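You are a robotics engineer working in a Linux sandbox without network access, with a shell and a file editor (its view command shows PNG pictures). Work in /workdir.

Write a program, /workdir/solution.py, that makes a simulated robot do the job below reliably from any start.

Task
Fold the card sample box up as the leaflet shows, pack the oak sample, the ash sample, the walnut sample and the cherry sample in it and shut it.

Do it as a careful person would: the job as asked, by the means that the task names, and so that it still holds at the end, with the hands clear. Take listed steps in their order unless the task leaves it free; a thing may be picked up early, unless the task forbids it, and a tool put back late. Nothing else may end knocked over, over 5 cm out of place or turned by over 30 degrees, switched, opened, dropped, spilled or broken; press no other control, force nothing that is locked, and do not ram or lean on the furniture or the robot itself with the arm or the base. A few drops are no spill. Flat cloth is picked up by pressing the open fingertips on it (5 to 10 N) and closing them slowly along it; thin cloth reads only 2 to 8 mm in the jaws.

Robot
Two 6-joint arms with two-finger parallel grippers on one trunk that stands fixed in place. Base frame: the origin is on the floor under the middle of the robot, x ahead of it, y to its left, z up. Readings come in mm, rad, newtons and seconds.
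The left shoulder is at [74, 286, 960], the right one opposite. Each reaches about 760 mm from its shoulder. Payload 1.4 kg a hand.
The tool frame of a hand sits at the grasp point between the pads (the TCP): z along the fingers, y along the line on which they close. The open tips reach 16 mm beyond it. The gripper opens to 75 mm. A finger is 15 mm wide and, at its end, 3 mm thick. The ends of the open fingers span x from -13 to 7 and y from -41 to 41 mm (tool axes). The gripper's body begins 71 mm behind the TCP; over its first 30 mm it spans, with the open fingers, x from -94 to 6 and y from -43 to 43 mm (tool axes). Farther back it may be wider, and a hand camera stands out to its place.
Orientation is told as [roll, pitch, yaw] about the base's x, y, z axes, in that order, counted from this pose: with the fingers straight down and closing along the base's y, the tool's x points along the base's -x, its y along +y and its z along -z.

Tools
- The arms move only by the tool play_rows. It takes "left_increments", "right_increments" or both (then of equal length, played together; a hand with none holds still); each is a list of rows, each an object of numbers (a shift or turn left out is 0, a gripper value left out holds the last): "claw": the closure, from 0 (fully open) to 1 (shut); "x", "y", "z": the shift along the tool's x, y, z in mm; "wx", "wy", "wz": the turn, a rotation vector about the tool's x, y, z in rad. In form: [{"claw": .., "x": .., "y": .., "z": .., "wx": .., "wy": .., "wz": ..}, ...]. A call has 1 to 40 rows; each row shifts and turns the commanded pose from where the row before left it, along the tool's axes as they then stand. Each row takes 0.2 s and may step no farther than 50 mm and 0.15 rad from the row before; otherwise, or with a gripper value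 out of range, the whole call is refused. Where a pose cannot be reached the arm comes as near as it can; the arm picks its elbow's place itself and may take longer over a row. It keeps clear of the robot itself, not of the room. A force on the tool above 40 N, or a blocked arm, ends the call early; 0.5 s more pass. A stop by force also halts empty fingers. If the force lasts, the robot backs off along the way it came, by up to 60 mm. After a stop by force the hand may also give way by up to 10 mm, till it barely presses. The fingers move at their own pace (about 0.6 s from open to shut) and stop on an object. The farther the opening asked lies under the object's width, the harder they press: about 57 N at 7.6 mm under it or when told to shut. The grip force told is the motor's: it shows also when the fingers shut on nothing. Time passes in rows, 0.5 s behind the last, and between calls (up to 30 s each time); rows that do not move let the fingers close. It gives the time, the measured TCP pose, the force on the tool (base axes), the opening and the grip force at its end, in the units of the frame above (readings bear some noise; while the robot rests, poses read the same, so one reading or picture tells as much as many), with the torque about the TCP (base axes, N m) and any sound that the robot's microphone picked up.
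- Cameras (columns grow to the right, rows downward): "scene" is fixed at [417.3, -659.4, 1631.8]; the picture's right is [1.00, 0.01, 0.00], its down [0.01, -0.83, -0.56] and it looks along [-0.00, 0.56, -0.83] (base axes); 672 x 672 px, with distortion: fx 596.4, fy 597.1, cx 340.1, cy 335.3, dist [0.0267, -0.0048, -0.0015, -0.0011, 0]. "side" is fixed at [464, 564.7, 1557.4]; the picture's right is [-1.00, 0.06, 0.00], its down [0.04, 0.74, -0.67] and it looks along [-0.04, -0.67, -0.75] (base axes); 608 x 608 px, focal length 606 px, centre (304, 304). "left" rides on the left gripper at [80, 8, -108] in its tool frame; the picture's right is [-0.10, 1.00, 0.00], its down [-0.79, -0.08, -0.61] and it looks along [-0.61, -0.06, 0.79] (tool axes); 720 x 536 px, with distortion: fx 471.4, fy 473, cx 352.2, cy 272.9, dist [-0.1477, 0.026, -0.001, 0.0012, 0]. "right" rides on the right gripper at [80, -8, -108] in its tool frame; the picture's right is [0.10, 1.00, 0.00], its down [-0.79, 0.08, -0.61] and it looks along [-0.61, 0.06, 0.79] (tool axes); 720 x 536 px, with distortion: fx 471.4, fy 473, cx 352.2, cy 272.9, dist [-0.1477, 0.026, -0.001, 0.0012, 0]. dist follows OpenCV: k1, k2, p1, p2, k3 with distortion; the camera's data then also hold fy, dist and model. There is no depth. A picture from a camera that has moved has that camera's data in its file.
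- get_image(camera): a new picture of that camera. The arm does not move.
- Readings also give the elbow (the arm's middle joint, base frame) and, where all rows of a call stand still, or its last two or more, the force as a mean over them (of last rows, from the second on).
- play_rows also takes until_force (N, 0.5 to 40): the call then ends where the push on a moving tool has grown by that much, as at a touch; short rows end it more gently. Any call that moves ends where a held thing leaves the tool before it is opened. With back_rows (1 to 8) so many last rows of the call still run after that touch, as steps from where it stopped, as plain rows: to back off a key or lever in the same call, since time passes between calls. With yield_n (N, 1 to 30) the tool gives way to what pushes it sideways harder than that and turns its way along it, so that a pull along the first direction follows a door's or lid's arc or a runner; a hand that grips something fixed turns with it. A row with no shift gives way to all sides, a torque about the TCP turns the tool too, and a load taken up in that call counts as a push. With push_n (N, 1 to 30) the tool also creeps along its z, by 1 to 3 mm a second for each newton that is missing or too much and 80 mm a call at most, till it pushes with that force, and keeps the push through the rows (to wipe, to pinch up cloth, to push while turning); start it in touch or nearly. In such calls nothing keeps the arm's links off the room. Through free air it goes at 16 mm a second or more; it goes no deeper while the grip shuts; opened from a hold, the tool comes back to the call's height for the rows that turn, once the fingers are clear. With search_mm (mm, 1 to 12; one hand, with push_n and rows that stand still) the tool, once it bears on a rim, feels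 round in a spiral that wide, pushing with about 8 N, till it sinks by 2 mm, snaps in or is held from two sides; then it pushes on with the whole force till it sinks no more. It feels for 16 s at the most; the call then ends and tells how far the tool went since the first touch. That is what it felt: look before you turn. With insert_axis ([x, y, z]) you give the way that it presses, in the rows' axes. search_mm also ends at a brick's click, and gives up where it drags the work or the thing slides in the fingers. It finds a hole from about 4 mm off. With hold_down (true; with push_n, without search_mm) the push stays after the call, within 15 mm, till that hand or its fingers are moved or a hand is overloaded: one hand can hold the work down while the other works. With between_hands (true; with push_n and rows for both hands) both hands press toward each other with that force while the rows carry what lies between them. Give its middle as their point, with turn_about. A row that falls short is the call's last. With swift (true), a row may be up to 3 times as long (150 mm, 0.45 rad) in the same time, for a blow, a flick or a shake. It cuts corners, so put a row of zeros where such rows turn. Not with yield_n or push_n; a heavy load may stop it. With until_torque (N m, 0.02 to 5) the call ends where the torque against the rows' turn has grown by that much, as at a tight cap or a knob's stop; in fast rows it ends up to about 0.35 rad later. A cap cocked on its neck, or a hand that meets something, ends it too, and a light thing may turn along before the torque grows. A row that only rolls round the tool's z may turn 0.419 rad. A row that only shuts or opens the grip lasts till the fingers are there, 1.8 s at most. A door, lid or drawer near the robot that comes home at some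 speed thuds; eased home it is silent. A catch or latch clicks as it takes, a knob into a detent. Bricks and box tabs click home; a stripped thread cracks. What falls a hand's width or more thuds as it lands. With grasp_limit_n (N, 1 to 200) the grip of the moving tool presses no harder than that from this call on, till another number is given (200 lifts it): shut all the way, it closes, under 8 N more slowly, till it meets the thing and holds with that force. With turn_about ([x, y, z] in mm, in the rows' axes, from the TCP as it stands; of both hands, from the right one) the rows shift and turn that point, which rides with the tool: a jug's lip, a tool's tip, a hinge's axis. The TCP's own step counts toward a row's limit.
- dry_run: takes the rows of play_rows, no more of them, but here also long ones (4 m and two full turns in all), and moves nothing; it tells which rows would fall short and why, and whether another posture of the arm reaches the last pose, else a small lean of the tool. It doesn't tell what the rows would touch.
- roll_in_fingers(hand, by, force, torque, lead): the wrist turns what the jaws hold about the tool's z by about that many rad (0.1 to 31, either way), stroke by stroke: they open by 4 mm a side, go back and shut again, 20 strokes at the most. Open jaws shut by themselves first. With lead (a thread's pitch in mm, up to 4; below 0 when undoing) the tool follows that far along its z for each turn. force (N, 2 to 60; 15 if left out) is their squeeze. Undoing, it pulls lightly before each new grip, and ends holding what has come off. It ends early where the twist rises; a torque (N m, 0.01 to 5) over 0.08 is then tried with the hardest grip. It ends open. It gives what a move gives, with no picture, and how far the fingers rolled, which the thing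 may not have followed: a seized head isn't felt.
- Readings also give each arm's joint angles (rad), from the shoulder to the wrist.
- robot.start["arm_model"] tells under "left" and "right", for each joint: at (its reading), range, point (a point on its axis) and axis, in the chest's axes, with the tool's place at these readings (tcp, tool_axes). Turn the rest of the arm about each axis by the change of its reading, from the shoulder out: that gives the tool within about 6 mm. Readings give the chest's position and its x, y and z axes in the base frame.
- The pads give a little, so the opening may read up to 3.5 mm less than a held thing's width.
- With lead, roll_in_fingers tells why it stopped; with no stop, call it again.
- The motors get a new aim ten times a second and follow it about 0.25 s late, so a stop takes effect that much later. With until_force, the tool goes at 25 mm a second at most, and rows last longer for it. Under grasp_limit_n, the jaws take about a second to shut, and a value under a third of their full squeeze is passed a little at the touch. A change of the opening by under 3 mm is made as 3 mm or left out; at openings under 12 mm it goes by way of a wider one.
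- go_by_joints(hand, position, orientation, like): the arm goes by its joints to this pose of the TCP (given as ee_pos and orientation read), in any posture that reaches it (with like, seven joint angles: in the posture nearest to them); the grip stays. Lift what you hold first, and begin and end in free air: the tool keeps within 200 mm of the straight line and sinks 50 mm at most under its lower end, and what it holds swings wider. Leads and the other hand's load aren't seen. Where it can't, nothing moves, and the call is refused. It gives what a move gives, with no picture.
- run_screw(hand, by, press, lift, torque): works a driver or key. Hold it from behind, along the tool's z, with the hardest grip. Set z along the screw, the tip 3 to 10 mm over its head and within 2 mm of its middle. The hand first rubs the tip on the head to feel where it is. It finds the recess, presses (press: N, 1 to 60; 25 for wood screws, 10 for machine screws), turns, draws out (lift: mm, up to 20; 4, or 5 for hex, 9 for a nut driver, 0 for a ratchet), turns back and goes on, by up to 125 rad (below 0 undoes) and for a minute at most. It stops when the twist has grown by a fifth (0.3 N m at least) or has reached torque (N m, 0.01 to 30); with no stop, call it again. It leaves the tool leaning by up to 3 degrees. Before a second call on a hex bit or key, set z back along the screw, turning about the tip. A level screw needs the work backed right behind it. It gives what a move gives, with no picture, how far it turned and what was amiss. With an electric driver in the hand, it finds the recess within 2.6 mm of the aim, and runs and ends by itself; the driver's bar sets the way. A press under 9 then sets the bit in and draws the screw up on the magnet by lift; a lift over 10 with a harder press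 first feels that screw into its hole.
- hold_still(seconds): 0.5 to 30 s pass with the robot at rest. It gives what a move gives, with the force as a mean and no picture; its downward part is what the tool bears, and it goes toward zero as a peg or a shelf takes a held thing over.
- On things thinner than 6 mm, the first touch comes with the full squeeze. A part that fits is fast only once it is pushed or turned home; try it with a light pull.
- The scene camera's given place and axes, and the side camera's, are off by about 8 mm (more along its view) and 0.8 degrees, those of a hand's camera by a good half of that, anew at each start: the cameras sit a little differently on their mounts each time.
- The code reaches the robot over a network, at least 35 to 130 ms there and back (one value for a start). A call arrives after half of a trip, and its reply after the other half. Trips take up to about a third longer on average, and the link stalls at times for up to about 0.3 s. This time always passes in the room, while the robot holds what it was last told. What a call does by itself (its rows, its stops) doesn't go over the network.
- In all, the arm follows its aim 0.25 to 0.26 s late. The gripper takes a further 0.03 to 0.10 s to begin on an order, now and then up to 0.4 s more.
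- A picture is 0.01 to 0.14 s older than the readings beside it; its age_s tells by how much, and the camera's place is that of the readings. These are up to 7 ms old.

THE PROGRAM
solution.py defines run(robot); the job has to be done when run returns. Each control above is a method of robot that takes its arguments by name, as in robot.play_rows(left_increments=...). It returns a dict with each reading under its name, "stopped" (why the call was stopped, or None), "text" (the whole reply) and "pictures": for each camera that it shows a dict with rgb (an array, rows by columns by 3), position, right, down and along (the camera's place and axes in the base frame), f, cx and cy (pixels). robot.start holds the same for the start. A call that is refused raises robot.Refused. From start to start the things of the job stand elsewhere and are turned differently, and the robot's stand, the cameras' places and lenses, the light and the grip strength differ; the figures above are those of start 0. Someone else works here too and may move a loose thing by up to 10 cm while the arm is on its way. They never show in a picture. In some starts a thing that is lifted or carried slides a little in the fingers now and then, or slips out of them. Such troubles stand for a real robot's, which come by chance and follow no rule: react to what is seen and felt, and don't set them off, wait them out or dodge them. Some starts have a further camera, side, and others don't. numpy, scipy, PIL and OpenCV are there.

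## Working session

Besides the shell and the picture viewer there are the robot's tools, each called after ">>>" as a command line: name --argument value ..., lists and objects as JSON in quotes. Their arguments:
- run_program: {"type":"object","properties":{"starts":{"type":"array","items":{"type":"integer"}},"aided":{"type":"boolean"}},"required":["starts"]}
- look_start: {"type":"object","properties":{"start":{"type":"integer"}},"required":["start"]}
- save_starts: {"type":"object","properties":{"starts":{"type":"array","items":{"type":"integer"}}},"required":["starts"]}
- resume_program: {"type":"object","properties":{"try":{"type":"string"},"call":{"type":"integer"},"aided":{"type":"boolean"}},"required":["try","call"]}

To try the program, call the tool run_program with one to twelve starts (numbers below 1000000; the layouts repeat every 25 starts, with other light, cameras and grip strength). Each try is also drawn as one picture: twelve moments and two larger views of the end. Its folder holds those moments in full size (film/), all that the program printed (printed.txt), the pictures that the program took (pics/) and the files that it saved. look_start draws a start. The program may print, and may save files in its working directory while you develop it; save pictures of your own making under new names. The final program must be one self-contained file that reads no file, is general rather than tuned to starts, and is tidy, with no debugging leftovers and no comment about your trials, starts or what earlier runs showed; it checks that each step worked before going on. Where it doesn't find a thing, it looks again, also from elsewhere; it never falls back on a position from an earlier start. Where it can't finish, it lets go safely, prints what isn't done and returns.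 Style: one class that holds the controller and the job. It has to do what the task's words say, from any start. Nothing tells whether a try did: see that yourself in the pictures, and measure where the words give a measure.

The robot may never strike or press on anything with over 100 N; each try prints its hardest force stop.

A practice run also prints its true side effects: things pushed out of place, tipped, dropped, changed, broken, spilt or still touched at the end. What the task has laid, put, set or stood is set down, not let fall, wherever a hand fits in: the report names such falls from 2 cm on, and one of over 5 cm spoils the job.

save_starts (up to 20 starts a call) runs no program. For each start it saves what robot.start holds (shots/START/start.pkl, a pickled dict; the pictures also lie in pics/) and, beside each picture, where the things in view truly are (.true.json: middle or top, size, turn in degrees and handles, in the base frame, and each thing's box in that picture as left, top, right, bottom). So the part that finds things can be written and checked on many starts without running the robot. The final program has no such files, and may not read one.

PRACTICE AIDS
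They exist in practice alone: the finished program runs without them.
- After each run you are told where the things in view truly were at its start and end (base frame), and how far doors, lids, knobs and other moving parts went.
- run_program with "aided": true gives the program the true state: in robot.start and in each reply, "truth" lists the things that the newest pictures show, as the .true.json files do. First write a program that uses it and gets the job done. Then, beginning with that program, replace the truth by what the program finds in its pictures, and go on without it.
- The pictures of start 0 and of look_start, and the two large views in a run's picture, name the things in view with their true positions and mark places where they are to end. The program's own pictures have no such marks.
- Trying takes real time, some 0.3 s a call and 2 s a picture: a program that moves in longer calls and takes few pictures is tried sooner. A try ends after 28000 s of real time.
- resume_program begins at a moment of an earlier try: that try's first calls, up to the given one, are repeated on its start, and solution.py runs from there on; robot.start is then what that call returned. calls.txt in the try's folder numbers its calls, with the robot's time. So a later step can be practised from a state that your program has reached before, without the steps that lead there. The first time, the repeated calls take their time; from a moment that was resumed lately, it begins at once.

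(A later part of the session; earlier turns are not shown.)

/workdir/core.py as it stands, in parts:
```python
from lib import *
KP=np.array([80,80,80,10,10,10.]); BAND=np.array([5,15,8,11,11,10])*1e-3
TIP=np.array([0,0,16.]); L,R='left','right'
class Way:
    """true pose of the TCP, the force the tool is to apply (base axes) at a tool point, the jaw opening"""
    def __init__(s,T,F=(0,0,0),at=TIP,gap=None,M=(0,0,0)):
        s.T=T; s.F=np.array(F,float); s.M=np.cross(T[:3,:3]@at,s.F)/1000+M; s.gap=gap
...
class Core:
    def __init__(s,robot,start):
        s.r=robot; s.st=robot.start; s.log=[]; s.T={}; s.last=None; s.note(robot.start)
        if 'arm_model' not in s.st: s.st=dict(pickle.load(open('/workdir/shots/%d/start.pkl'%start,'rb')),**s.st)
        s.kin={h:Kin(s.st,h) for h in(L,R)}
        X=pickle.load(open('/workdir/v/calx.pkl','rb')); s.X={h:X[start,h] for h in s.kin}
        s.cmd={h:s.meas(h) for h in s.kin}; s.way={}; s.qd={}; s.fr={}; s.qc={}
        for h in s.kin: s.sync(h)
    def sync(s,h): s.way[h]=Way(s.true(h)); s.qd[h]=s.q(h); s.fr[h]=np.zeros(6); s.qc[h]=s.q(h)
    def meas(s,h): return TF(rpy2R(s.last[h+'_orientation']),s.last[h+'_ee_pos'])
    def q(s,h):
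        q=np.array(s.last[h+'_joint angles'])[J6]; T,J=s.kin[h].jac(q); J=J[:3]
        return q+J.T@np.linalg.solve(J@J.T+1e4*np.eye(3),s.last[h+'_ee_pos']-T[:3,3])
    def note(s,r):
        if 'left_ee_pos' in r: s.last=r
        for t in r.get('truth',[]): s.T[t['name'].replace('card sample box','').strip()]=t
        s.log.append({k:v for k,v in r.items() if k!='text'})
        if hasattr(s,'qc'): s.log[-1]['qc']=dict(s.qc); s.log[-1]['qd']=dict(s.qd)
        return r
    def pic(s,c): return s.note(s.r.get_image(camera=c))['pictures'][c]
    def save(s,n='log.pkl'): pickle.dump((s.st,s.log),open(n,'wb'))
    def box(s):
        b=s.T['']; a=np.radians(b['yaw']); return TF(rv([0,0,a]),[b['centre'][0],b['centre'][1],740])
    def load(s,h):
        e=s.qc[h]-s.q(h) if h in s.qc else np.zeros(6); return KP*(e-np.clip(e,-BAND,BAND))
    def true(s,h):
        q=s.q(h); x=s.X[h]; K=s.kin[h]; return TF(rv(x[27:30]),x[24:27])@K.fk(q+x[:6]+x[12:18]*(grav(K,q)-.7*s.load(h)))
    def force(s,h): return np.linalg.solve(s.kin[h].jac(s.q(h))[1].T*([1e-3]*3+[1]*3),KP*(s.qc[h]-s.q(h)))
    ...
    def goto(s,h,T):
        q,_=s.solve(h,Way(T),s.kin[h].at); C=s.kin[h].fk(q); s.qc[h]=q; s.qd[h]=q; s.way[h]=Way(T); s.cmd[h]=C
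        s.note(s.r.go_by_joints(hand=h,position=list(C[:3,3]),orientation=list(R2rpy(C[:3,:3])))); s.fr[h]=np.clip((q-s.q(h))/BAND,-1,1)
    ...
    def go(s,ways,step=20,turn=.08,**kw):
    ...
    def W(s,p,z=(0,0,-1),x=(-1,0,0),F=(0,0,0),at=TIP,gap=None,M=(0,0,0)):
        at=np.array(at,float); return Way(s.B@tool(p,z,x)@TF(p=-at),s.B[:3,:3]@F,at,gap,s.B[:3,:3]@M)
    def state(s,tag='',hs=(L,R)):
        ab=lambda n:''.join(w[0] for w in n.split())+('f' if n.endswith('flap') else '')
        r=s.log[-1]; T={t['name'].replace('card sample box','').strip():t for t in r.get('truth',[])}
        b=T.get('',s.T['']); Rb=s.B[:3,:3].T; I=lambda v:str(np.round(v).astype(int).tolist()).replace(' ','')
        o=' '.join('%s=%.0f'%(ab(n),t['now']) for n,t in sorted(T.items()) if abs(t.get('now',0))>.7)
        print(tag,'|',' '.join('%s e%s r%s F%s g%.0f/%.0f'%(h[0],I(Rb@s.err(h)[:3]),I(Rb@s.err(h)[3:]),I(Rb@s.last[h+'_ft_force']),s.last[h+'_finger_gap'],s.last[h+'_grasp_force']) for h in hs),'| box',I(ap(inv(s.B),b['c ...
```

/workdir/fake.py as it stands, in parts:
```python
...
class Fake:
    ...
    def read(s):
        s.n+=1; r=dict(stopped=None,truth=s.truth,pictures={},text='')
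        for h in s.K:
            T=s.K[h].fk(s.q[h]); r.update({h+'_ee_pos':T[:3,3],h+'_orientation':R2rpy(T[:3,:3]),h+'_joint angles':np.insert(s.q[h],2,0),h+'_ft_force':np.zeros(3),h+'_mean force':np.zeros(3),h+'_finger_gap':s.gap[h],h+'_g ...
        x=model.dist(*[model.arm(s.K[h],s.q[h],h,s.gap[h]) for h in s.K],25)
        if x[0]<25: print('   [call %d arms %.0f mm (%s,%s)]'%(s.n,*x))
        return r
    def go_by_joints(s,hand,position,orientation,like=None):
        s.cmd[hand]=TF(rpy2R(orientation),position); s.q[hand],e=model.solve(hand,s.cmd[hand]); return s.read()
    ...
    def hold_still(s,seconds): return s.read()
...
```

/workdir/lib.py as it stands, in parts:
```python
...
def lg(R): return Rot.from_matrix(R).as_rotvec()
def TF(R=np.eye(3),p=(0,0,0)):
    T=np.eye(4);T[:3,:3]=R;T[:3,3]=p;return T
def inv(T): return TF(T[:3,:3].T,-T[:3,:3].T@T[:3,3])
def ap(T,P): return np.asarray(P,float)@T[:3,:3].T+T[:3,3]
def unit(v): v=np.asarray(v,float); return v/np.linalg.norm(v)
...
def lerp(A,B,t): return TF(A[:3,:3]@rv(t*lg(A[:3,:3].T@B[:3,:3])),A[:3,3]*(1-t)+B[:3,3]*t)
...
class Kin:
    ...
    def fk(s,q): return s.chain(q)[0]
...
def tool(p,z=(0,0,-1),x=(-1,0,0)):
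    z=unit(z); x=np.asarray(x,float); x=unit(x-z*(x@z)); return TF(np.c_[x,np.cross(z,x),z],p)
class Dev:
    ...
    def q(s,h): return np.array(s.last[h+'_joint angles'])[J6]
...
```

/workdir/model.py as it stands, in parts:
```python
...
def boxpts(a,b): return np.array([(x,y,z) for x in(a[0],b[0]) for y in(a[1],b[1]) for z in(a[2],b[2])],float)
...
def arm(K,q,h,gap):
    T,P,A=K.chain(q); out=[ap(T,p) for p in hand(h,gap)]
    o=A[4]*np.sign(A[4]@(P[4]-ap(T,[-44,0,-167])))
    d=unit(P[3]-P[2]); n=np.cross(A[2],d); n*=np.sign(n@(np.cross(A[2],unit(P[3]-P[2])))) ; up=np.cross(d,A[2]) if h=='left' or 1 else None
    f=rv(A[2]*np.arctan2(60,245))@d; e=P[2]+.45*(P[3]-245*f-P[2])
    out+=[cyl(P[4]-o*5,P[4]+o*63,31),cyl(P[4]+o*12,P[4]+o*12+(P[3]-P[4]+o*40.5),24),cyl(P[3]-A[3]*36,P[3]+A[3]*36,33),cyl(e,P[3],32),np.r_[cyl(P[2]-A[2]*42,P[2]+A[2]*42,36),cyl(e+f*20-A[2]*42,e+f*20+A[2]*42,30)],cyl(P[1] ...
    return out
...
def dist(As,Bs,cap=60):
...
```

```bash
cd /workdir
cat > job.py <<'EOF'
from core import *
UP=np.array([0,0,1.]); rad=np.radians
class Job(Core):
    fake=property(lambda s:type(s.r).__name__=='Fake')
    def ang(s,n): return s.T[n]['now']
    def ease(s,h,p,side=0.):
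        """a comfortable direction of the fingers and of the camera side for a tip at world point p"""
        d=(p-s.kin[h].pt[0])*[1,1,0]; r=np.linalg.norm(d); d/=r
        z=d*np.tan(rad(np.clip((r-370)/4.5,0,50)))-UP+[0,side*(1 if h==R else -1),0]
        return z,-d
    def tipway(s,h,p,F=(0,0,0),side=0.,gap=0): return Way(tool(p,*s.ease(h,p,side))@TF(p=-TIP),F,gap=gap)
    def drag(s,B1,N=6,mu=.5):
        B0=s.box(); pts={L:[0,285,3],R:[0,-152,3]}
        w=lambda h,B,dz=0,F=(0,0,0):s.tipway(h,ap(B,pts[h])+dz*UP,F)
        s.go({h:[w(h,B0,60),w(h,B0,8)] for h in pts}); s.go({h:w(h,B0,0,-N*UP) for h in pts},step=4); s.state('press')
        D={h:unit(ap(B1,p)-ap(B0,p)) for h,p in pts.items()}
        s.go({h:[w(h,lerp(B0,B1,t),0,N*(mu*D[h]-UP)) for t in np.linspace(0,1,4)] for h in pts},step=8); s.B=B1; s.state('dragged')
        if s.fake: s.T[''].update(centre=B1[:3,3]+UP,yaw=np.degrees(lg(B1[:3,:3])[2]))
        s.go({h:[w(h,B1,0,-N*UP),w(h,B1),w(h,B1,60)] for h in pts},step=10); s.state('up',[])
    def pinch(s,h,c,o,Lp,x,final,name):
        c=np.array(c,float); o=np.array(o,float); x=np.array(x,float); sg=np.sign(np.cross(-UP,x)@o)
        def P(dd,zi,phi,gap,F=0,cmd=None,share=1.):
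            z=o*np.sin(rad(phi))-UP*np.cos(rad(phi))
            w=s.W(c-o*dd+zi*UP,z,x,at=[0,-sg*gap/2,16]); return Way(w.T,(0,0,-F),np.array([0,-sg*gap/2*share,16]),cmd)
        def gap_at(dd,hc,phi):
            p=rad(phi); th=p+np.arcsin(np.clip((hc+dd*np.sin(p)+1.5*np.cos(p))/Lp,-1,.8))
            return (Lp*np.cos(th)+dd)*np.cos(p)+(Lp*np.sin(th)-1.5)*np.sin(p),np.degrees(th)
        def inner():
            g=s.last[h+'_finger_gap']; return (c-ap(inv(s.B)@s.true(h),[0,-sg*g/2,16]))@o,g
        st=lambda t:s.state(name+' '+t+' d%.0f'%inner()[0],[h])
        s.go({h:[P(20,70,8,75,cmd=75),P(20,30,3,75)]},grasp_limit_n=200)
        for stage in range(6):
            s.B=s.box(); th=s.ang(name) if not s.fake else stage*20
            if th>55: break
            flat=th<6; p0=-2.3 if flat else 0; reach=Lp*np.cos(rad(th)); dd=min(67-reach,28); F=13 if flat else 9; N=22
            s.go({h:[P(dd,10,p0,75),P(dd,3,p0,75,8,share=0 if flat else 1)]},step=4)
            s.go({h:P(dd,3,p0,reach+dd,N,cmd=0,share=.6 if flat else 1)},grasp_limit_n=F); s.note(s.r.hold_still(seconds=.5)); st('squeeze')
            dd=np.clip(s.last[h+'_finger_gap']+2-reach,8,35); g=dd+reach; hc=Lp*np.sin(rad(th))-1.5+g*np.sin(rad(-p0)); W=[]
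            for p in (8,16,25):
                g,t=gap_at(dd,hc,p); W.append(P(dd,3,p,g,N,share=1-2*(F*np.sin(rad(t))-3*np.cos(rad(t)))/N))
            s.go({h:W},turn=.025); st('bent %.0f'%t)
            if not s.fake: dd,g=inner()
            s.go({h:[P(dd,3,p,g,2),P(dd,7,p,g+8,cmd=g+8),P(dd+2,9,p,min(g+20,75),cmd=min(g+20,75)),P(22,10,0,75,cmd=75)]},grasp_limit_n=200); st('free')
        reach=Lp*np.cos(rad(th)); dd=12
        s.go({h:[P(dd,10,0,reach+dd+12,cmd=reach+dd+12),P(dd,3,0,reach+dd+12,3)]},step=4)
        s.go({h:[P(dd,3,0,reach+dd,3,cmd=reach+dd),P(6,3,5,15,3,cmd=15),P(1.5,3,5,3,3,cmd=0)]},step=3,grasp_limit_n=30); s.note(s.r.hold_still(seconds=.5)); st('clamp')
        s.go({h:[P(1.5,3,final-90,3,4)]},turn=.04); st('over')
        s.go({h:[P(1.5,4,0,3,0)]},turn=.04); st('back'); s.go({h:[P(15,6,0,30,0,cmd=30)]},grasp_limit_n=200); s.go({h:[P(15,30,0,30),P(15,70,5,30)]}); st('done')
EOF
cat > solution.py <<'EOF'
import sys; sys.path.insert(0,'/workdir')
from job import *
def run(robot):
    d=Job(robot,12); d.B=d.box()
    d.goto(L,tool([330,200,900])); d.goto(R,tool([330,-300,900])); d.pic('scene')
    d.drag(TF(p=[375,-125,740])); d.go({L:Way(tool([300,250,900]))}); d.pic('scene')
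    d.B=d.box(); d.pinch(R,[-91.6,0,0],[-1,0,0],47.8,[0,-1,0],109,'left side'); d.pic('scene')
    d.B=d.box(); d.pinch(R,[91.6,0,0],[1,0,0],47.8,[0,-1,0],109,'right side'); d.pic('scene')
    d.save()
EOF
python3 fake.py 12 | grep -v '|\|F \['
```

```text
(no output)
```

>>> run_program --starts '[12]' --aided true

```text
start 12: the program crashed; ended at 60 s after 25 calls; force stops 1, the hardest at 40 N; side effects: sample box left side is still touched; picture: runs/022_start12/film.png
truly, at the start (base frame, mm): card sample box middle [445.0, -132.0, 741.0], turned 14.0 degrees; oak sample middle [467.0, -399.0, 748.0], turned -169.0 degrees; card sample box inside top [445.0, -130.0, 743.0], turned 14.0 degrees; ash sample middle [367.0, -400.0, 748.0], turned 130.0 degrees; walnut sample middle [411.0, 349.0, 748.0], turned 45.0 degrees; cherry sample middle [485.0, 234.0, 748.0], turned 20.0 degrees; card sample box left side middle [333.0, -160.0, 741.0], turned to 0.0 degrees (shut 90.0, open 0.0); card sample box left front ear middle [358.0, -259.0, 741.0], turned to -0.0 degrees (shut 90.0, open 0.0); card sample box front wall middle [470.0, -229.0, 741.0], turned to -0.0 degrees (shut 90.0, open 0.0); card sample box left lid wing middle [294.0, 36.0, 741.0], turned to 0.0 degrees (shut 90.0, open 0.0); card sample box left back ear middle [308.0, -63.0, 741.0], turned to 0.0 degrees (shut 90.0, open 0.0); card sample box wall top middle [477.0, -256.0, 741.0], turned to -0.0 degrees (shut 90.0, open 0.0); card sample box inner wall middle [483.0, -282.0, 741.0], turned to 0.0 degrees (shut 90.0, open 0.0); card sample box lid middle [397.0, 59.0, 741.0], turned to 0.0 degrees (shut 90.0, open 0.0); card sample box back wall middle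 [420.0, -34.0, 741.0], turned to -0.0 degrees (shut 90.0, open 0.0); card sample box lid flap middle [374.0, 147.0, 741.0], turned to 0.0 degrees (shut 90.0, open 0.0)
truly, at the end (base frame, mm): card sample box middle [452.0, -104.0, 742.0], turned 11.0 degrees; oak sample middle [467.0, -399.0, 748.0], turned -169.0 degrees; card sample box inside top [452.0, -102.0, 743.0], turned 11.0 degrees; ash sample middle [367.0, -400.0, 748.0], turned 130.0 degrees; walnut sample middle [411.0, 349.0, 748.0], turned 45.0 degrees; cherry sample middle [485.0, 234.0, 748.0], turned 20.0 degrees; card sample box left side middle [339.0, -127.0, 745.0], turned to 9.4 degrees (shut 90.0, open 0.0); card sample box left front ear middle [360.0, -227.0, 746.0], turned to 1.2 degrees (shut 90.0, open 0.0); card sample box left back ear middle [320.0, -28.0, 746.0], turned to 1.1 degrees (shut 90.0, open 0.0); card sample box front wall middle [472.0, -203.0, 742.0], turned to 0.8 degrees (shut 90.0, open 0.0); card sample box back wall middle [433.0, -5.0, 742.0], turned to 0.0 degrees (shut 90.0, open 0.0); card sample box wall top middle [478.0, -230.0, 742.0], turned to -0.1 degrees (shut 90.0, open 0.0); card sample box inner wall middle [483.0, -256.0, 743.0], turned to 0.0 degrees (shut 90.0, open 0.0); card sample box lid flap middle [396.0, 178.0, 742.0], turned to 0.0 degrees (shut 90.0, open 0.0); card sample box left lid wing middle [310.0, 71.0, 742.0], turned to 1.0 degrees (shut 90.0, open 0.0); card sample box lid middle [414.0, 88.0, 741.0], turned to -0.0 degrees (shut 90.0, open 0.0)
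truly, parts that move: card sample box left side turns from 90 (shut) to 0 (open) degrees: 0 at the start, 0 to 45.8 on the way, 9.4 at the end; card sample box left front ear turns from 90 (shut) to 0 (open) degrees: -0 at the start, -0 to 1.3 on the way, 1.2 at the end; card sample box front wall turns from 90 (shut) to 0 (open) degrees: -0 at the start, -0 to 0.8 on the way, 0.8 at the end; card sample box left lid wing turns from 90 (shut) to 0 (open) degrees: 0 at the start, 0 to 1 on the way, 1 at the end; card sample box left back ear turns from 90 (shut) to 0 (open) degrees: 0 at the start, 0 to 1.1 on the way, 1.1 at the end; card sample box wall top turns from 90 (shut) to 0 (open) degrees: -0 at the start, -0.1 to -0 on the way, -0.1 at the end; card sample box inner wall turns from 90 (shut) to 0 (open) degrees: 0 at the start, 0 to 0 on the way, 0 at the end; card sample box lid turns from 90 (shut) to 0 (open) degrees: 0 at the start, 0 to 0 on the way, -0 at the end
press | l e[-2,0,0] r[0,0,0] F[0,1,9] g0/39 r e[-5,1,1] r[0,1,0] F[-1,0,10] g0/34 | box [0,0,2] 14 0  
dragged | l e[1,5,1] r[1,0,0] F[4,-4,5] g0/39 r e[6,2,1] r[1,-1,0] F[8,-1,5] g0/34 | box [21,0,2] 5 0  
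up |  | box [21,0,2] 5 0  
left side squeeze d17 | r e[0,-3,1] r[-1,0,0] F[-3,0,25] g62/13 | box [-1,0,1] 5 0  
left side bent 36 d13 | r e[-3,-2,2] r[-1,0,0] F[-4,0,25] g58/9 | box [-1,0,1] 5 0 ls=36 
left side free d22 | r e[0,0,0] r[0,0,0] F[2,1,-3] g75/0 | box [4,2,2] 5 0 ls=13 
left side squeeze d16 | r e[-2,-6,2] r[-1,1,0] F[-2,2,26] g62/11 | box [-1,0,1] 5 0 ls=13 
left side bent 47 d7 | r e[-6,-5,1] r[-1,2,0] F[-1,0,24] g52/8 | box [-1,0,1] 5 0 ls=44 
left side free d23 | r e[1,0,-2] r[0,0,0] F[3,2,-2] g75/0 | box [40,11,2] 10 0 lbe=1 lfe=1 llw=1 ls=12 
left side squeeze d17 | r e[-2,-4,2] r[-1,0,0] F[-2,-1,25] g64/8 | box [-2,0,1] 10 0 lbe=1 lfe=1 llw=1 ls=13 
left side bent 47 d10 | r e[-7,-3,2] r[-1,2,0] F[-7,-1,25] g55/8 | box [-1,0,1] 10 0 lbe=1 lfe=1 llw=1 ls=46 
STOPPED stopped in row 3 (right hand): the force on the tool passed its limit at 40 N (the readings are from after the stop); the commanded pose is now the measured one []
Traceback (most recent call last):
  File "solution.py", line 7, in run
    d.B=d.box(); d.pinch(R,[-91.6,0,0],[-1,0,0],47.8,[0,-1,0],109,'left side'); d.pic('scene')
                 ~~~~~~~^^^^^^^^^^^^^^^^^^^^^^^^^^^^^^^^^^^^^^^^^^^^^^^^^^^^^^
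  File "/workdir/job.py", line 43, in pinch
    s.go({h:[P(dd,3,p,g,2),P(dd,7,p,g+8,cmd=g+8),P(dd+2,9,p,min(g+20,75),cmd=min(g+20,75)),P(22,10,0,75,cmd=75)]},grasp_limit_n=200); st('free')
    ~~~~^^^^^^^^^^^^^^^^^^^^^^^^^^^^^^^^^^^^^^^^^^^^^^^^^^^^^^^^^^^^^^^^^^^^^^^^^^^^^^^^^^^^^^^^^^^^^^^^^^^^^^^^^^^^^^^^^^^^^^^^^^^^
  File "/workdir/core.py", line 68, in go
    return s.send(rows,**kw)
           ~~~~~~^^^^^^^^^^^
  File "/workdir/core.py", line 55, in send
    if r['stopped'] or short: print('STOPPED',r['stopped'],short); s.save(); raise RuntimeError('stop')
                                                                             ^^^^^^^^^^^^^^^^^^^^^^^^^^
RuntimeError: stop
```

```bash
cd /workdir && python3 - <<'EOF'
s=open('job.py').read()
s=s.replace("s.go({h:[P(dd,3,p,g,2),P(dd,7,p,g+8,cmd=g+8),P(dd+2,9,p,min(g+20,75),cmd=min(g+20,75)),P(22,10,0,75,cmd=75)]},grasp_limit_n=200); st('free')",
"s.go({h:[P(dd,3,p,g+4,6,cmd=g+6),P(dd,3,p,g+8,0,cmd=g+8),P(dd,8,p,min(g+16,75),cmd=min(g+16,75)),P(22,10,0,75,cmd=75)]}); st('free')")
s=s.replace("N=6,mu=.5","N=12,mu=.4")
open('job.py','w').write(s)
EOF
```

```text
(no output)
```

>>> run_program --starts '[12]' --aided true

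```text
start 12: the program crashed; ended at 57 s after 24 calls; force stops 1, the hardest at 40 N; side effects: none; picture: runs/023_start12/film.png
truly, at the start (base frame, mm): card sample box middle [445.0, -132.0, 741.0], turned 14.0 degrees; oak sample middle [467.0, -399.0, 748.0], turned -169.0 degrees; card sample box inside top [445.0, -130.0, 743.0], turned 14.0 degrees; ash sample middle [367.0, -400.0, 748.0], turned 130.0 degrees; walnut sample middle [411.0, 349.0, 748.0], turned 45.0 degrees; cherry sample middle [485.0, 234.0, 748.0], turned 20.0 degrees; card sample box left side middle [333.0, -160.0, 741.0], turned to 0.0 degrees (shut 90.0, open 0.0); card sample box left front ear middle [358.0, -259.0, 741.0], turned to -0.0 degrees (shut 90.0, open 0.0); card sample box front wall middle [470.0, -229.0, 741.0], turned to -0.0 degrees (shut 90.0, open 0.0); card sample box left lid wing middle [294.0, 36.0, 741.0], turned to 0.0 degrees (shut 90.0, open 0.0); card sample box left back ear middle [308.0, -63.0, 741.0], turned to 0.0 degrees (shut 90.0, open 0.0); card sample box wall top middle [477.0, -256.0, 741.0], turned to -0.0 degrees (shut 90.0, open 0.0); card sample box inner wall middle [483.0, -282.0, 741.0], turned to 0.0 degrees (shut 90.0, open 0.0); card sample box lid middle [397.0, 59.0, 741.0], turned to 0.0 degrees (shut 90.0, open 0.0); card sample box back wall middle [420.0, -34.0, 741.0], turned to -0.0 degrees (shut 90.0, open 0.0); card sample box lid flap middle [374.0, 147.0, 741.0], turned to 0.0 degrees (shut 90.0, open 0.0)
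truly, at the end (base frame, mm): card sample box middle [398.0, -123.0, 742.0], turned 5.0 degrees; oak sample middle [467.0, -399.0, 748.0], turned -169.0 degrees; card sample box inside top [398.0, -121.0, 743.0], turned 5.0 degrees; ash sample middle [367.0, -400.0, 748.0], turned 130.0 degrees; walnut sample middle [411.0, 349.0, 748.0], turned 45.0 degrees; cherry sample middle [485.0, 234.0, 748.0], turned 20.0 degrees; card sample box left side middle [285.0, -133.0, 750.0], turned to 21.0 degrees (shut 90.0, open 0.0); card sample box left front ear middle [294.0, -235.0, 750.0], turned to 0.0 degrees (shut 90.0, open 0.0); card sample box left back ear middle [276.0, -33.0, 750.0], turned to 0.0 degrees (shut 90.0, open 0.0); card sample box front wall middle [407.0, -223.0, 742.0], turned to 0.0 degrees (shut 90.0, open 0.0); card sample box back wall middle [390.0, -23.0, 742.0], turned to -0.0 degrees (shut 90.0, open 0.0); card sample box wall top middle [409.0, -251.0, 742.0], turned to -0.1 degrees (shut 90.0, open 0.0); card sample box inner wall middle [412.0, -278.0, 742.0], turned to 0.1 degrees (shut 90.0, open 0.0); card sample box lid flap middle [373.0, 163.0, 741.0], turned to 0.0 degrees (shut 90.0, open 0.0); card sample box left lid wing middle [276.0, 66.0, 742.0], turned to 0.0 degrees (shut 90.0, open 0.0); card sample box right side middle [513.0, -113.0, 742.0], turned to 0.0 degrees (shut 90.0, open 0.0)
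truly, parts that move: card sample box left side turns from 90 (shut) to 0 (open) degrees: 0 at the start, 0 to 47.6 on the way, 21 at the end; card sample box left front ear turns from 90 (shut) to 0 (open) degrees: -0 at the start, -0 to -0 on the way, 0 at the end; card sample box front wall turns from 90 (shut) to 0 (open) degrees: -0 at the start, -0 to -0 on the way, 0 at the end; card sample box left lid wing turns from 90 (shut) to 0 (open) degrees: 0 at the start, 0 to 0 on the way, 0 at the end; card sample box left back ear turns from 90 (shut) to 0 (open) degrees: 0 at the start, 0 to 0 on the way, 0 at the end; card sample box wall top turns from 90 (shut) to 0 (open) degrees: -0 at the start, -0.1 to -0 on the way, -0.1 at the end; card sample box inner wall turns from 90 (shut) to 0 (open) degrees: 0 at the start, 0 to 0.1 on the way, 0.1 at the end; card sample box lid turns from 90 (shut) to 0 (open) degrees: 0 at the start, 0 to 0 on the way, -0 at the end
press | l e[-3,-1,0] r[0,0,0] F[0,0,15] g0/39 r e[-4,1,2] r[0,1,0] F[0,-1,15] g0/35 | box [0,0,2] 14 0  
dragged | l e[0,3,0] r[1,0,-1] F[1,-5,11] g0/39 r e[18,3,1] r[1,-4,0] F[8,2,11] g0/34 | box [24,2,2] 5 0  
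up |  | box [24,2,2] 5 0  
left side squeeze d17 | r e[0,-3,1] r[-1,0,0] F[-3,0,25] g64/15 | box [-1,0,1] 5 0  
left side bent 37 d13 | r e[-3,-2,2] r[-1,1,0] F[-5,-1,24] g60/8 | box [-1,0,1] 5 0 ls=38 
left side free d22 | r e[0,-1,0] r[0,0,0] F[4,2,-3] g75/0 | box [-1,0,2] 5 0 ls=14 
left side squeeze d17 | r e[-2,-5,2] r[-1,0,0] F[-2,0,26] g62/11 | box [-1,0,1] 5 0 ls=14 
left side bent 48 d14 | r e[-3,-4,2] r[-1,0,0] F[-5,-1,25] g58/5 | box [-1,0,1] 5 0 ls=48 
left side free d23 | r e[1,1,-1] r[0,0,0] F[4,2,-2] g74/0 | box [-1,-1,2] 5 0 ls=19 
left side squeeze d19 | r e[-2,-4,2] r[-1,0,0] F[-3,0,26] g64/9 | box [-2,1,1] 5 0 ls=20 
STOPPED stopped in row 19 (right hand): the force on the tool passed its limit at 40 N (the readings are from after the stop); the commanded pose is now the measured one []
Traceback (most recent call last):
  File "solution.py", line 7, in run
    d.B=d.box(); d.pinch(R,[-91.6,0,0],[-1,0,0],47.8,[0,-1,0],109,'left side'); d.pic('scene')
                 ~~~~~~~^^^^^^^^^^^^^^^^^^^^^^^^^^^^^^^^^^^^^^^^^^^^^^^^^^^^^^
  File "/workdir/job.py", line 41, in pinch
    s.go({h:W},turn=.025); st('bent %.0f'%t)
    ~~~~^^^^^^^^^^^^^^^^^
  File "/workdir/core.py", line 68, in go
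    return s.send(rows,**kw)
           ~~~~~~^^^^^^^^^^^
  File "/workdir/core.py", line 55, in send
    if r['stopped'] or short: print('STOPPED',r['stopped'],short); s.save(); raise RuntimeError('stop')
                                                                             ^^^^^^^^^^^^^^^^^^^^^^^^^^
RuntimeError: stop
```

```bash
cd /workdir && python3 - <<'EOF'
s=open('core.py').read()
s=s.replace("""        for h in s.kin: s.sync(h)
""","""        for h in s.kin: s.sync(h)
        if log:
            st,old=pickle.load(open(glob.glob('/workdir/runs/%03d_*/log.pkl'%log)[0],'rb')); s.st=st
            k=min((k for k,e in enumerate(old) if 'clock' in e and 'qc' in e),key=lambda k:abs(old[k]['clock']-robot.start['clock']))
            for e in old[:k+1]:
                for t in e.get('truth',[]): s.T[t['name'].replace('card sample box','').strip()]=t
            for h in s.kin: s.qc[h]=old[k]['qc'][h]; s.cmd[h]=s.kin[h].fk(s.qc[h])
""").replace("def __init__(s,robot,start):","def __init__(s,robot,start,log=None):").replace("from lib import *","from lib import *\nimport glob")
open('core.py','w').write(s)
EOF
tail -5 runs/023_start12/calls.txt
cat > solution.py <<'EOF'
import sys; sys.path.insert(0,'/workdir')
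from job import *
def run(robot):
    d=Job(robot,12,None if type(robot).__name__=='Fake' else 23)
    if d.fake: d.T[''].update(centre=[398,-123,741],yaw=5); d.goto(L,tool([300,250,900])); d.goto(R,tool([300,-130,800]))
    try: main(d,robot)
    finally: d.save()
def main(d,robot):
    d.B=d.box(); s=-1
    d.go({R:[d.W([-110,0,50],x=[0,-1,0]),d.W([-165,-30,50],[.5,0,-1],[0,-1,0],gap=0)]})
    H=lambda z,F=(0,0,0):d.W([25,40,z],[.35,-.7,-1],[-1,1,0],F=F,gap=0)
    d.go({L:[H(90),H(10)]}); d.go({L:H(3,(0,0,-15))},step=4); d.pic('scene')
    def A(th,psi,r=47.8,dip=10,off=0):
        t=rad(th); p=rad(min(psi,90-th)); z=np.array([-s*np.sin(rad(psi)),0,-np.cos(rad(psi))])
        return d.W([s*(91.6+r*np.cos(t)+(5+off)*np.sin(t)-dip*np.sin(p)),-30,1.5+r*np.sin(t)-(5+off)*np.cos(t)-dip*np.cos(p)],z,[0,-1,0])
    d.go({R:[d.W([-160,-30,5],[.6,0,-1],[0,-1,0]),d.W([-137,-30,5],[.6,0,-1],[0,-1,0])]},step=6); d.state('under',[R]); t0=25
    psi=lambda th:np.clip(100-th,5,32)
    for th in [45,60,75,90,105,120,135,150]:
        d.go({R:[A(t,psi(t),off=-10*min(1,t/70)) for t in np.arange(t0,th+1,5)]},step=5); d.state('to %d'%th,[R]); print('      F',d.B[:3,:3].T@d.force(R)[:3])
        t0=max(20,th-45)
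        d.go({R:[A(t,psi(t),off=5) for t in np.arange(th,t0-1,-5)]},step=8); d.state('   back',[])
        if th in(90,150):
            for w in(2,10): d.note(robot.hold_still(seconds=w)); d.state('   wait',[])
    d.pic('scene')
EOF
python3 fake.py 12 | grep -v '|\|F \['
```

```text
20 48.4 s play_rows
21 50.2 s play_rows
22 51.8 s play_rows
23 52.9 s hold_still
24 57.1 s play_rows
   [call 13 arms 23 mm (16,15)]
   [call 17 arms 15 mm (16,15)]
   [call 19 arms 17 mm (16,15)]
   [call 21 arms 10 mm (15,15)]
   [call 23 arms 2 mm (15,15)]
   [call 24 arms 21 mm (16,15)]
   [call 25 arms 21 mm (16,15)]
   [call 26 arms 21 mm (16,15)]
```

```bash
cd /workdir && sed -i 's/d.W(\[25,40,z\],\[.35,-.7,-1\]/d.W([35,60,z],[.3,-.8,-1]/' solution.py && python3 fake.py 12 | grep -v '|\|F \['
```

```text
(no output)
```

>>> resume_program --try "023_start12" --call 20 --aided true

```text
start 12: the program crashed; ended at 51 s after 1 calls; force stops 0; side effects: none; picture: runs/024_start12/film.png
truly, at the start (base frame, mm): card sample box middle [445.0, -132.0, 741.0], turned 14.0 degrees; oak sample middle [467.0, -399.0, 748.0], turned -169.0 degrees; card sample box inside top [445.0, -130.0, 743.0], turned 14.0 degrees; ash sample middle [367.0, -400.0, 748.0], turned 130.0 degrees; walnut sample middle [411.0, 349.0, 748.0], turned 45.0 degrees; cherry sample middle [485.0, 234.0, 748.0], turned 20.0 degrees; card sample box left side middle [333.0, -160.0, 741.0], turned to 0.0 degrees (shut 90.0, open 0.0); card sample box left front ear middle [358.0, -259.0, 741.0], turned to -0.0 degrees (shut 90.0, open 0.0); card sample box front wall middle [470.0, -229.0, 741.0], turned to -0.0 degrees (shut 90.0, open 0.0); card sample box left lid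 wing middle [294.0, 36.0, 741.0], turned to 0.0 degrees (shut 90.0, open 0.0); card sample box left back ear middle [308.0, -63.0, 741.0], turned to 0.0 degrees (shut 90.0, open 0.0); card sample box wall top middle [477.0, -256.0, 741.0], turned to -0.0 degrees (shut 90.0, open 0.0); card sample box inner wall middle [483.0, -282.0, 741.0], turned to 0.0 degrees (shut 90.0, open 0.0); card sample box lid middle [397.0, 59.0, 741.0], turned to 0.0 degrees (shut 90.0, open 0.0); card sample box back wall middle [420.0, -34.0, 741.0], turned to -0.0 degrees (shut 90.0, open 0.0); card sample box lid flap middle [374.0, 147.0, 741.0], turned to 0.0 degrees (shut 90.0, open 0.0)
truly, at the end (base frame, mm): card sample box middle [397.0, -124.0, 742.0], turned 5.0 degrees; oak sample middle [467.0, -399.0, 748.0], turned -169.0 degrees; card sample box inside top [396.0, -122.0, 743.0], turned 5.0 degrees; ash sample middle [367.0, -400.0, 748.0], turned 130.0 degrees; walnut sample middle [411.0, 349.0, 748.0], turned 45.0 degrees; cherry sample middle [485.0, 234.0, 748.0], turned 20.0 degrees; card sample box left side middle [283.0, -133.0, 750.0], turned to 19.4 degrees (shut 90.0, open 0.0); card sample box left front ear middle [291.0, -235.0, 749.0], turned to 0.0 degrees (shut 90.0, open 0.0); card sample box left back ear middle [275.0, -33.0, 749.0], turned to 0.0 degrees (shut 90.0, open 0.0); card sample box front wall middle [405.0, -224.0, 742.0], turned to 0.0 degrees (shut 90.0, open 0.0); card sample box lid flap middle [373.0, 163.0, 741.0], turned to 0.0 degrees (shut 90.0, open 0.0); card sample box wall top middle [407.0, -251.0, 742.0], turned to -0.1 degrees (shut 90.0, open 0.0); card sample box back wall middle [388.0, -23.0, 742.0], turned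 to -0.0 degrees (shut 90.0, open 0.0); card sample box inner wall middle [409.0, -278.0, 742.0], turned to 0.1 degrees (shut 90.0, open 0.0); card sample box left lid wing middle [275.0, 66.0, 742.0], turned to 0.0 degrees (shut 90.0, open 0.0); card sample box lid middle [380.0, 72.0, 742.0], turned to -0.0 degrees (shut 90.0, open 0.0)
truly, parts that move: card sample box left side turns from 90 (shut) to 0 (open) degrees: 0 at the start, 0 to 47.6 on the way, 19.4 at the end; card sample box left front ear turns from 90 (shut) to 0 (open) degrees: -0 at the start, -0 to -0 on the way, 0 at the end; card sample box front wall turns from 90 (shut) to 0 (open) degrees: -0 at the start, -0 to -0 on the way, 0 at the end; card sample box left lid wing turns from 90 (shut) to 0 (open) degrees: 0 at the start, 0 to 0 on the way, 0 at the end; card sample box left back ear turns from 90 (shut) to 0 (open) degrees: 0 at the start, 0 to 0 on the way, 0 at the end; card sample box wall top turns from 90 (shut) to 0 (open) degrees: -0 at the start, -0.1 to -0 on the way, -0.1 at the end; card sample box inner wall turns from 90 (shut) to 0 (open) degrees: 0 at the start, 0 to 0.1 on the way, 0.1 at the end; card sample box lid turns from 90 (shut) to 0 (open) degrees: 0 at the start, 0 to 0 on the way, -0 at the end
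STOPPED None ["right hand out of reach, approached as far as the arm can: row 8 (row 8: the arm would meet the robot's body; short by 8.0 mm and 0.052 rad)"]
Traceback (most recent call last):
  File "solution.py", line 6, in run
    try: main(d,robot)
         ~~~~^^^^^^^^^
  File "solution.py", line 10, in main
    d.go({R:[d.W([-110,0,50],x=[0,-1,0]),d.W([-165,-30,50],[.5,0,-1],[0,-1,0],gap=0)]})
    ~~~~^^^^^^^^^^^^^^^^^^^^^^^^^^^^^^^^^^^^^^^^^^^^^^^^^^^^^^^^^^^^^^^^^^^^^^^^^^^^^^^
  File "/workdir/core.py", line 75, in go
    return s.send(rows,**kw)
           ~~~~~~^^^^^^^^^^^
  File "/workdir/core.py", line 62, in send
    if r['stopped'] or short: print('STOPPED',r['stopped'],short); s.save(); raise RuntimeError('stop')
                                                                             ^^^^^^^^^^^^^^^^^^^^^^^^^^
RuntimeError: stop
```

```bash
cd /workdir && python3 - <<'EOF'
s=open('fake.py').read()
s=s.replace("        return r\n","        for h in s.K:\n            x=model.dist(model.arm(s.K[h],s.q[h],h,s.gap[h])[:-2],[model.boxpts((-100,-400,885),(130,400,919))],25)\n            if x[0]<25: print('   [call %d %s plate %.0f mm (%s)]'%(s.n,h,*x[:2]))\n        return r\n",1)
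open('fake.py','w').write(s)
EOF
python3 fake.py 12 | grep -v '|\|F \[' | head -3
cat > solution.py <<'EOF'
import sys; sys.path.insert(0,'/workdir')
from job import *
def run(robot):
    d=Job(robot,12,None if type(robot).__name__=='Fake' else 23)
    if d.fake: d.T[''].update(centre=[398,-123,741],yaw=5); d.goto(L,tool([300,250,900])); d.goto(R,tool([300,-130,800]))
    try: main(d,robot)
    finally: d.save()
def main(d,robot):
    d.B=d.box(); s=-1
    H=lambda z,F=(0,0,0):d.W([45,55,z],[.3,-.8,-1],[-1,1,0],F=F,gap=0)
    d.go({L:[H(90),H(10)]}); d.go({L:H(3,(0,0,-15))},step=4); d.pic('scene')
    def A(th,r=47.8,dip=12,off=0,F=0,psi=5):
        t=rad(th); p=rad(min(psi,90-th)); z=np.array([-s*np.sin(rad(psi)),0,-np.cos(rad(psi))]); f=3 if F else 0
        Fv=-F*np.array([s*np.cos(t),0,np.sin(t)])+f*np.array([-s*np.sin(t),0,np.cos(t)])
        return d.W([s*(91.6+r*np.cos(t)+1.5*np.sin(t)+off-dip*np.sin(p)),-20,1.5+r*np.sin(t)-1.5*np.cos(t)-dip*np.cos(p)],z,[0,-1,0],at=[0,-37.5,16],F=Fv,gap=75)
    print(d.true(R)[:3,1]); t0=20
    for th in [45,60,75,90,105,120,135,150]:
        d.go({R:[A(t0,off=3)]+[A(t,F=max(.01,7*np.cos(rad(t*1.3)))) for t in np.arange(t0,th+1,5)]},step=5); d.state('to %d'%th,[R]); print('      F',d.B[:3,:3].T@d.force(R)[:3])
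        d.go({R:[A(th),A(th,off=45 if th>70 else 25)]},step=5); d.state('   back',[])
        if th in(90,150):
            for w in(2,10): d.note(robot.hold_still(seconds=w)); d.state('   wait',[])
        t0=d.ang('left side') if not d.fake else th-30
    d.pic('scene')
EOF
python3 fake.py 12 | grep -v '|\|F \['
```

```text
   [call 3 right plate 15 mm (11)]
   [call 4 right plate 15 mm (11)]
   [call 5 right plate 15 mm (11)]
   [call 3 arms 15 mm (10,3)]
[-0.  1.  0.]
```

```bash
cd /workdir && sed -i 's/at=\[0,-37.5,16\]/at=[0,37.5,16]/; s/print(d.true(R)\[:3,1\]); //' solution.py && sed -i 's/(130,400,919))\],25)/(150,400,925))],25)/' fake.py && python3 fake.py 12 | grep -v '|\|F \['
```

```text
   [call 3 arms 15 mm (10,3)]
   [call 15 arms 20 mm (15,9)]
   [call 17 arms 18 mm (15,9)]
   [call 19 arms 16 mm (15,9)]
   [call 21 arms 18 mm (15,9)]
```

>>> resume_program --try "023_start12" --call 20 --aided true

```text
start 12: the program ran to its end; ended at 151 s after 24 calls; force stops 0; side effects: sample box is still touched; sample box left side is still touched; picture: runs/025_start12/film.png
truly, at the start (base frame, mm): card sample box middle [445.0, -132.0, 741.0], turned 14.0 degrees; oak sample middle [467.0, -399.0, 748.0], turned -169.0 degrees; card sample box inside top [445.0, -130.0, 743.0], turned 14.0 degrees; ash sample middle [367.0, -400.0, 748.0], turned 130.0 degrees; walnut sample middle [411.0, 349.0, 748.0], turned 45.0 degrees; cherry sample middle [485.0, 234.0, 748.0], turned 20.0 degrees; card sample box left side middle [333.0, -160.0, 741.0], turned to 0.0 degrees (shut 90.0, open 0.0); card sample box left front ear middle [358.0, -259.0, 741.0], turned to -0.0 degrees (shut 90.0, open 0.0); card sample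 box front wall middle [470.0, -229.0, 741.0], turned to -0.0 degrees (shut 90.0, open 0.0); card sample box left lid wing middle [294.0, 36.0, 741.0], turned to 0.0 degrees (shut 90.0, open 0.0); card sample box left back ear middle [308.0, -63.0, 741.0], turned to 0.0 degrees (shut 90.0, open 0.0); card sample box wall top middle [477.0, -256.0, 741.0], turned to -0.0 degrees (shut 90.0, open 0.0); card sample box inner wall middle [483.0, -282.0, 741.0], turned to 0.0 degrees (shut 90.0, open 0.0); card sample box lid middle [397.0, 59.0, 741.0], turned to 0.0 degrees (shut 90.0, open 0.0); card sample box back wall middle [420.0, -34.0, 741.0], turned to -0.0 degrees (shut 90.0, open 0.0); card sample box lid flap middle [374.0, 147.0, 741.0], turned to 0.0 degrees (shut 90.0, open 0.0)
truly, at the end (base frame, mm): card sample box middle [410.0, -128.0, 741.0], turned 10.0 degrees; oak sample middle [467.0, -399.0, 748.0], turned -169.0 degrees; card sample box inside top [410.0, -126.0, 743.0], turned 10.0 degrees; ash sample middle [367.0, -400.0, 748.0], turned 130.0 degrees; walnut sample middle [411.0, 349.0, 748.0], turned 45.0 degrees; cherry sample middle [485.0, 234.0, 748.0], turned 20.0 degrees; card sample box left side middle [306.0, -146.0, 761.0], turned to 53.8 degrees (shut 90.0, open 0.0); card sample box back wall middle [393.0, -29.0, 741.0], turned to 0.0 degrees (shut 90.0, open 0.0); card sample box right back ear middle [507.0, -10.0, 742.0], turned to 0.0 degrees (shut 90.0, open 0.0); card sample box left front ear middle [323.0, -247.0, 761.0], turned to 0.0 degrees (shut 90.0, open 0.0); card sample box right side middle [524.0, -109.0, 742.0], turned to 0.0 degrees (shut 90.0, open 0.0); card sample box left back ear middle [289.0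, -47.0, 761.0], turned to 0.0 degrees (shut 90.0, open 0.0); card sample box front wall middle [427.0, -228.0, 742.0], turned to 0.0 degrees (shut 90.0, open 0.0); card sample box lid middle [377.0, 65.0, 742.0], turned to -0.0 degrees (shut 90.0, open 0.0); card sample box right lid wing middle [481.0, 86.0, 742.0], turned to 0.0 degrees (shut 90.0, open 0.0); card sample box wall top middle [431.0, -255.0, 742.0], turned to -0.1 degrees (shut 90.0, open 0.0)
truly, parts that move: card sample box left side turns from 90 (shut) to 0 (open) degrees: 0 at the start, 0 to 91 on the way, 53.8 at the end; card sample box left front ear turns from 90 (shut) to 0 (open) degrees: -0 at the start, -0 to -0 on the way, 0 at the end; card sample box front wall turns from 90 (shut) to 0 (open) degrees: -0 at the start, -0 to -0 on the way, 0 at the end; card sample box left lid wing turns from 90 (shut) to 0 (open) degrees: 0 at the start, 0 to 0 on the way, 0 at the end; card sample box left back ear turns from 90 (shut) to 0 (open) degrees: 0 at the start, 0 to 0 on the way, 0 at the end; card sample box wall top turns from 90 (shut) to 0 (open) degrees: -0 at the start, -0.1 to -0 on the way, -0.1 at the end; card sample box inner wall turns from 90 (shut) to 0 (open) degrees: 0 at the start, 0 to 0.1 on the way, 0.1 at the end; card sample box lid turns from 90 (shut) to 0 (open) degrees: 0 at the start, 0 to 0 on the way, -0 at the end
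to 45 | r e[5,-5,0] r[-1,-1,0] F[-5,-1,-3] g74/2 | box [5,0,1] 6 0 ls=46 
      F [6.8 1.8 5.4]
   back |  | box [5,0,1] 6 0 ls=21 
to 60 | r e[4,-1,-1] r[0,-1,0] F[-5,0,-3] g74/1 | box [8,-2,1] 7 0 ls=52 
      F [8.3 2.8 4.9]
   back |  | box [8,-2,1] 7 0 ls=24 
to 75 | r e[-3,-2,-3] r[0,1,0] F[-7,-2,-2] g74/2 | box [10,-4,1] 8 0 ls=58 
      F [11.2  4.3  0.6]
   back |  | box [10,-4,1] 9 0 ls=28 
to 90 | r e[-8,0,-3] r[0,2,0] F[-9,0,3] g74/2 | box [11,-4,1] 9 0 ls=66 
      F [11.5  3.3 -1.2]
   back |  | box [11,-4,1] 9 0 ls=32 
   wait |  | box [11,-4,1] 9 0 ls=32 
   wait |  | box [11,-4,1] 9 0 ls=32 
to 105 | r e[-8,0,-1] r[1,1,0] F[-7,-2,1] g74/2 | box [12,-5,1] 9 0 ls=76 
      F [15.5  5.1 -3. ]
   back |  | box [12,-5,1] 9 0 ls=37 
to 120 | r e[-7,0,-2] r[1,1,0] F[-7,0,3] g74/2 | box [12,-5,1] 9 0 ls=88 
      F [15.   5.6 -3.5]
   back |  | box [12,-5,1] 9 0 ls=43 
to 135 | r e[-13,-2,-4] r[0,3,0] F[-8,-1,2] g74/2 | box [13,-5,1] 10 0 ls=90 
      F [14.5  5.6 -4.1]
   back |  | box [13,-5,1] 10 0 ls=48 
to 150 | r e[-19,-4,-7] r[0,4,0] F[-7,-1,3] g74/2 | box [13,-5,1] 10 0 ls=91 
      F [15.6  5.9 -4.4]
   back |  | box [13,-5,1] 10 0 ls=54 
   wait |  | box [13,-5,1] 10 0 ls=54 
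   wait |  | box [13,-5,1] 10 0 ls=54
```

```bash
cd /workdir
tail -2 runs/025_start12/calls.txt
cat > solution.py <<'EOF'
import sys; sys.path.insert(0,'/workdir')
from job import *
def run(robot):
    d=Job(robot,12,None if type(robot).__name__=='Fake' else 25)
    if d.fake: d.T[''].update(centre=[398,-123,741],yaw=5); d.goto(L,tool([300,250,900])); d.goto(R,tool([300,-130,800]))
    try: main(d,robot)
    finally: d.save()
def main(d,robot):
    d.B=d.box(); s=-1
    d.go({L:[d.W([45,60,70],[.3,-.8,-1],[-1,1,0]),Way(tool([330,200,900]))]})
    def P(phi,F=0,gap=None,u=91.6,z=4): return d.W([-u,0,z],[-np.sin(rad(phi)),0,-np.cos(rad(phi))],[0,-1,0],F=(0,0,-F),gap=gap)
    def clamp():
        d.B=d.box()
        d.go({R:[P(0,0,70,103,8),P(0,3,50,103,3),P(0,3,20,96,3),P(0,3,0)]},step=3,grasp_limit_n=40); d.note(robot.hold_still(seconds=.5))
    def free(tag):
        d.go({R:[P(0,3),P(0,0,30,98,6),P(0,0,70,103,8)]}); d.state(tag,[])
    for phi,wait in [(0,0),(0,5),(0,20),(10,0),(20,0),(30,0),(30,10)]:
        clamp(); d.go({R:P(phi,5)},turn=.06)
        if wait: d.note(robot.hold_still(seconds=wait))
        d.state('phi %d wait %d'%(phi,wait),[R]); print('   M',d.force(R)[3:]*100); free('   free')
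    d.note(robot.hold_still(seconds=30)); d.state('later',[])
EOF
python3 fake.py 12 | grep -v '|\|M \['
```

```text
43 151.1 s hold_still
44 151.2 s get_image
```

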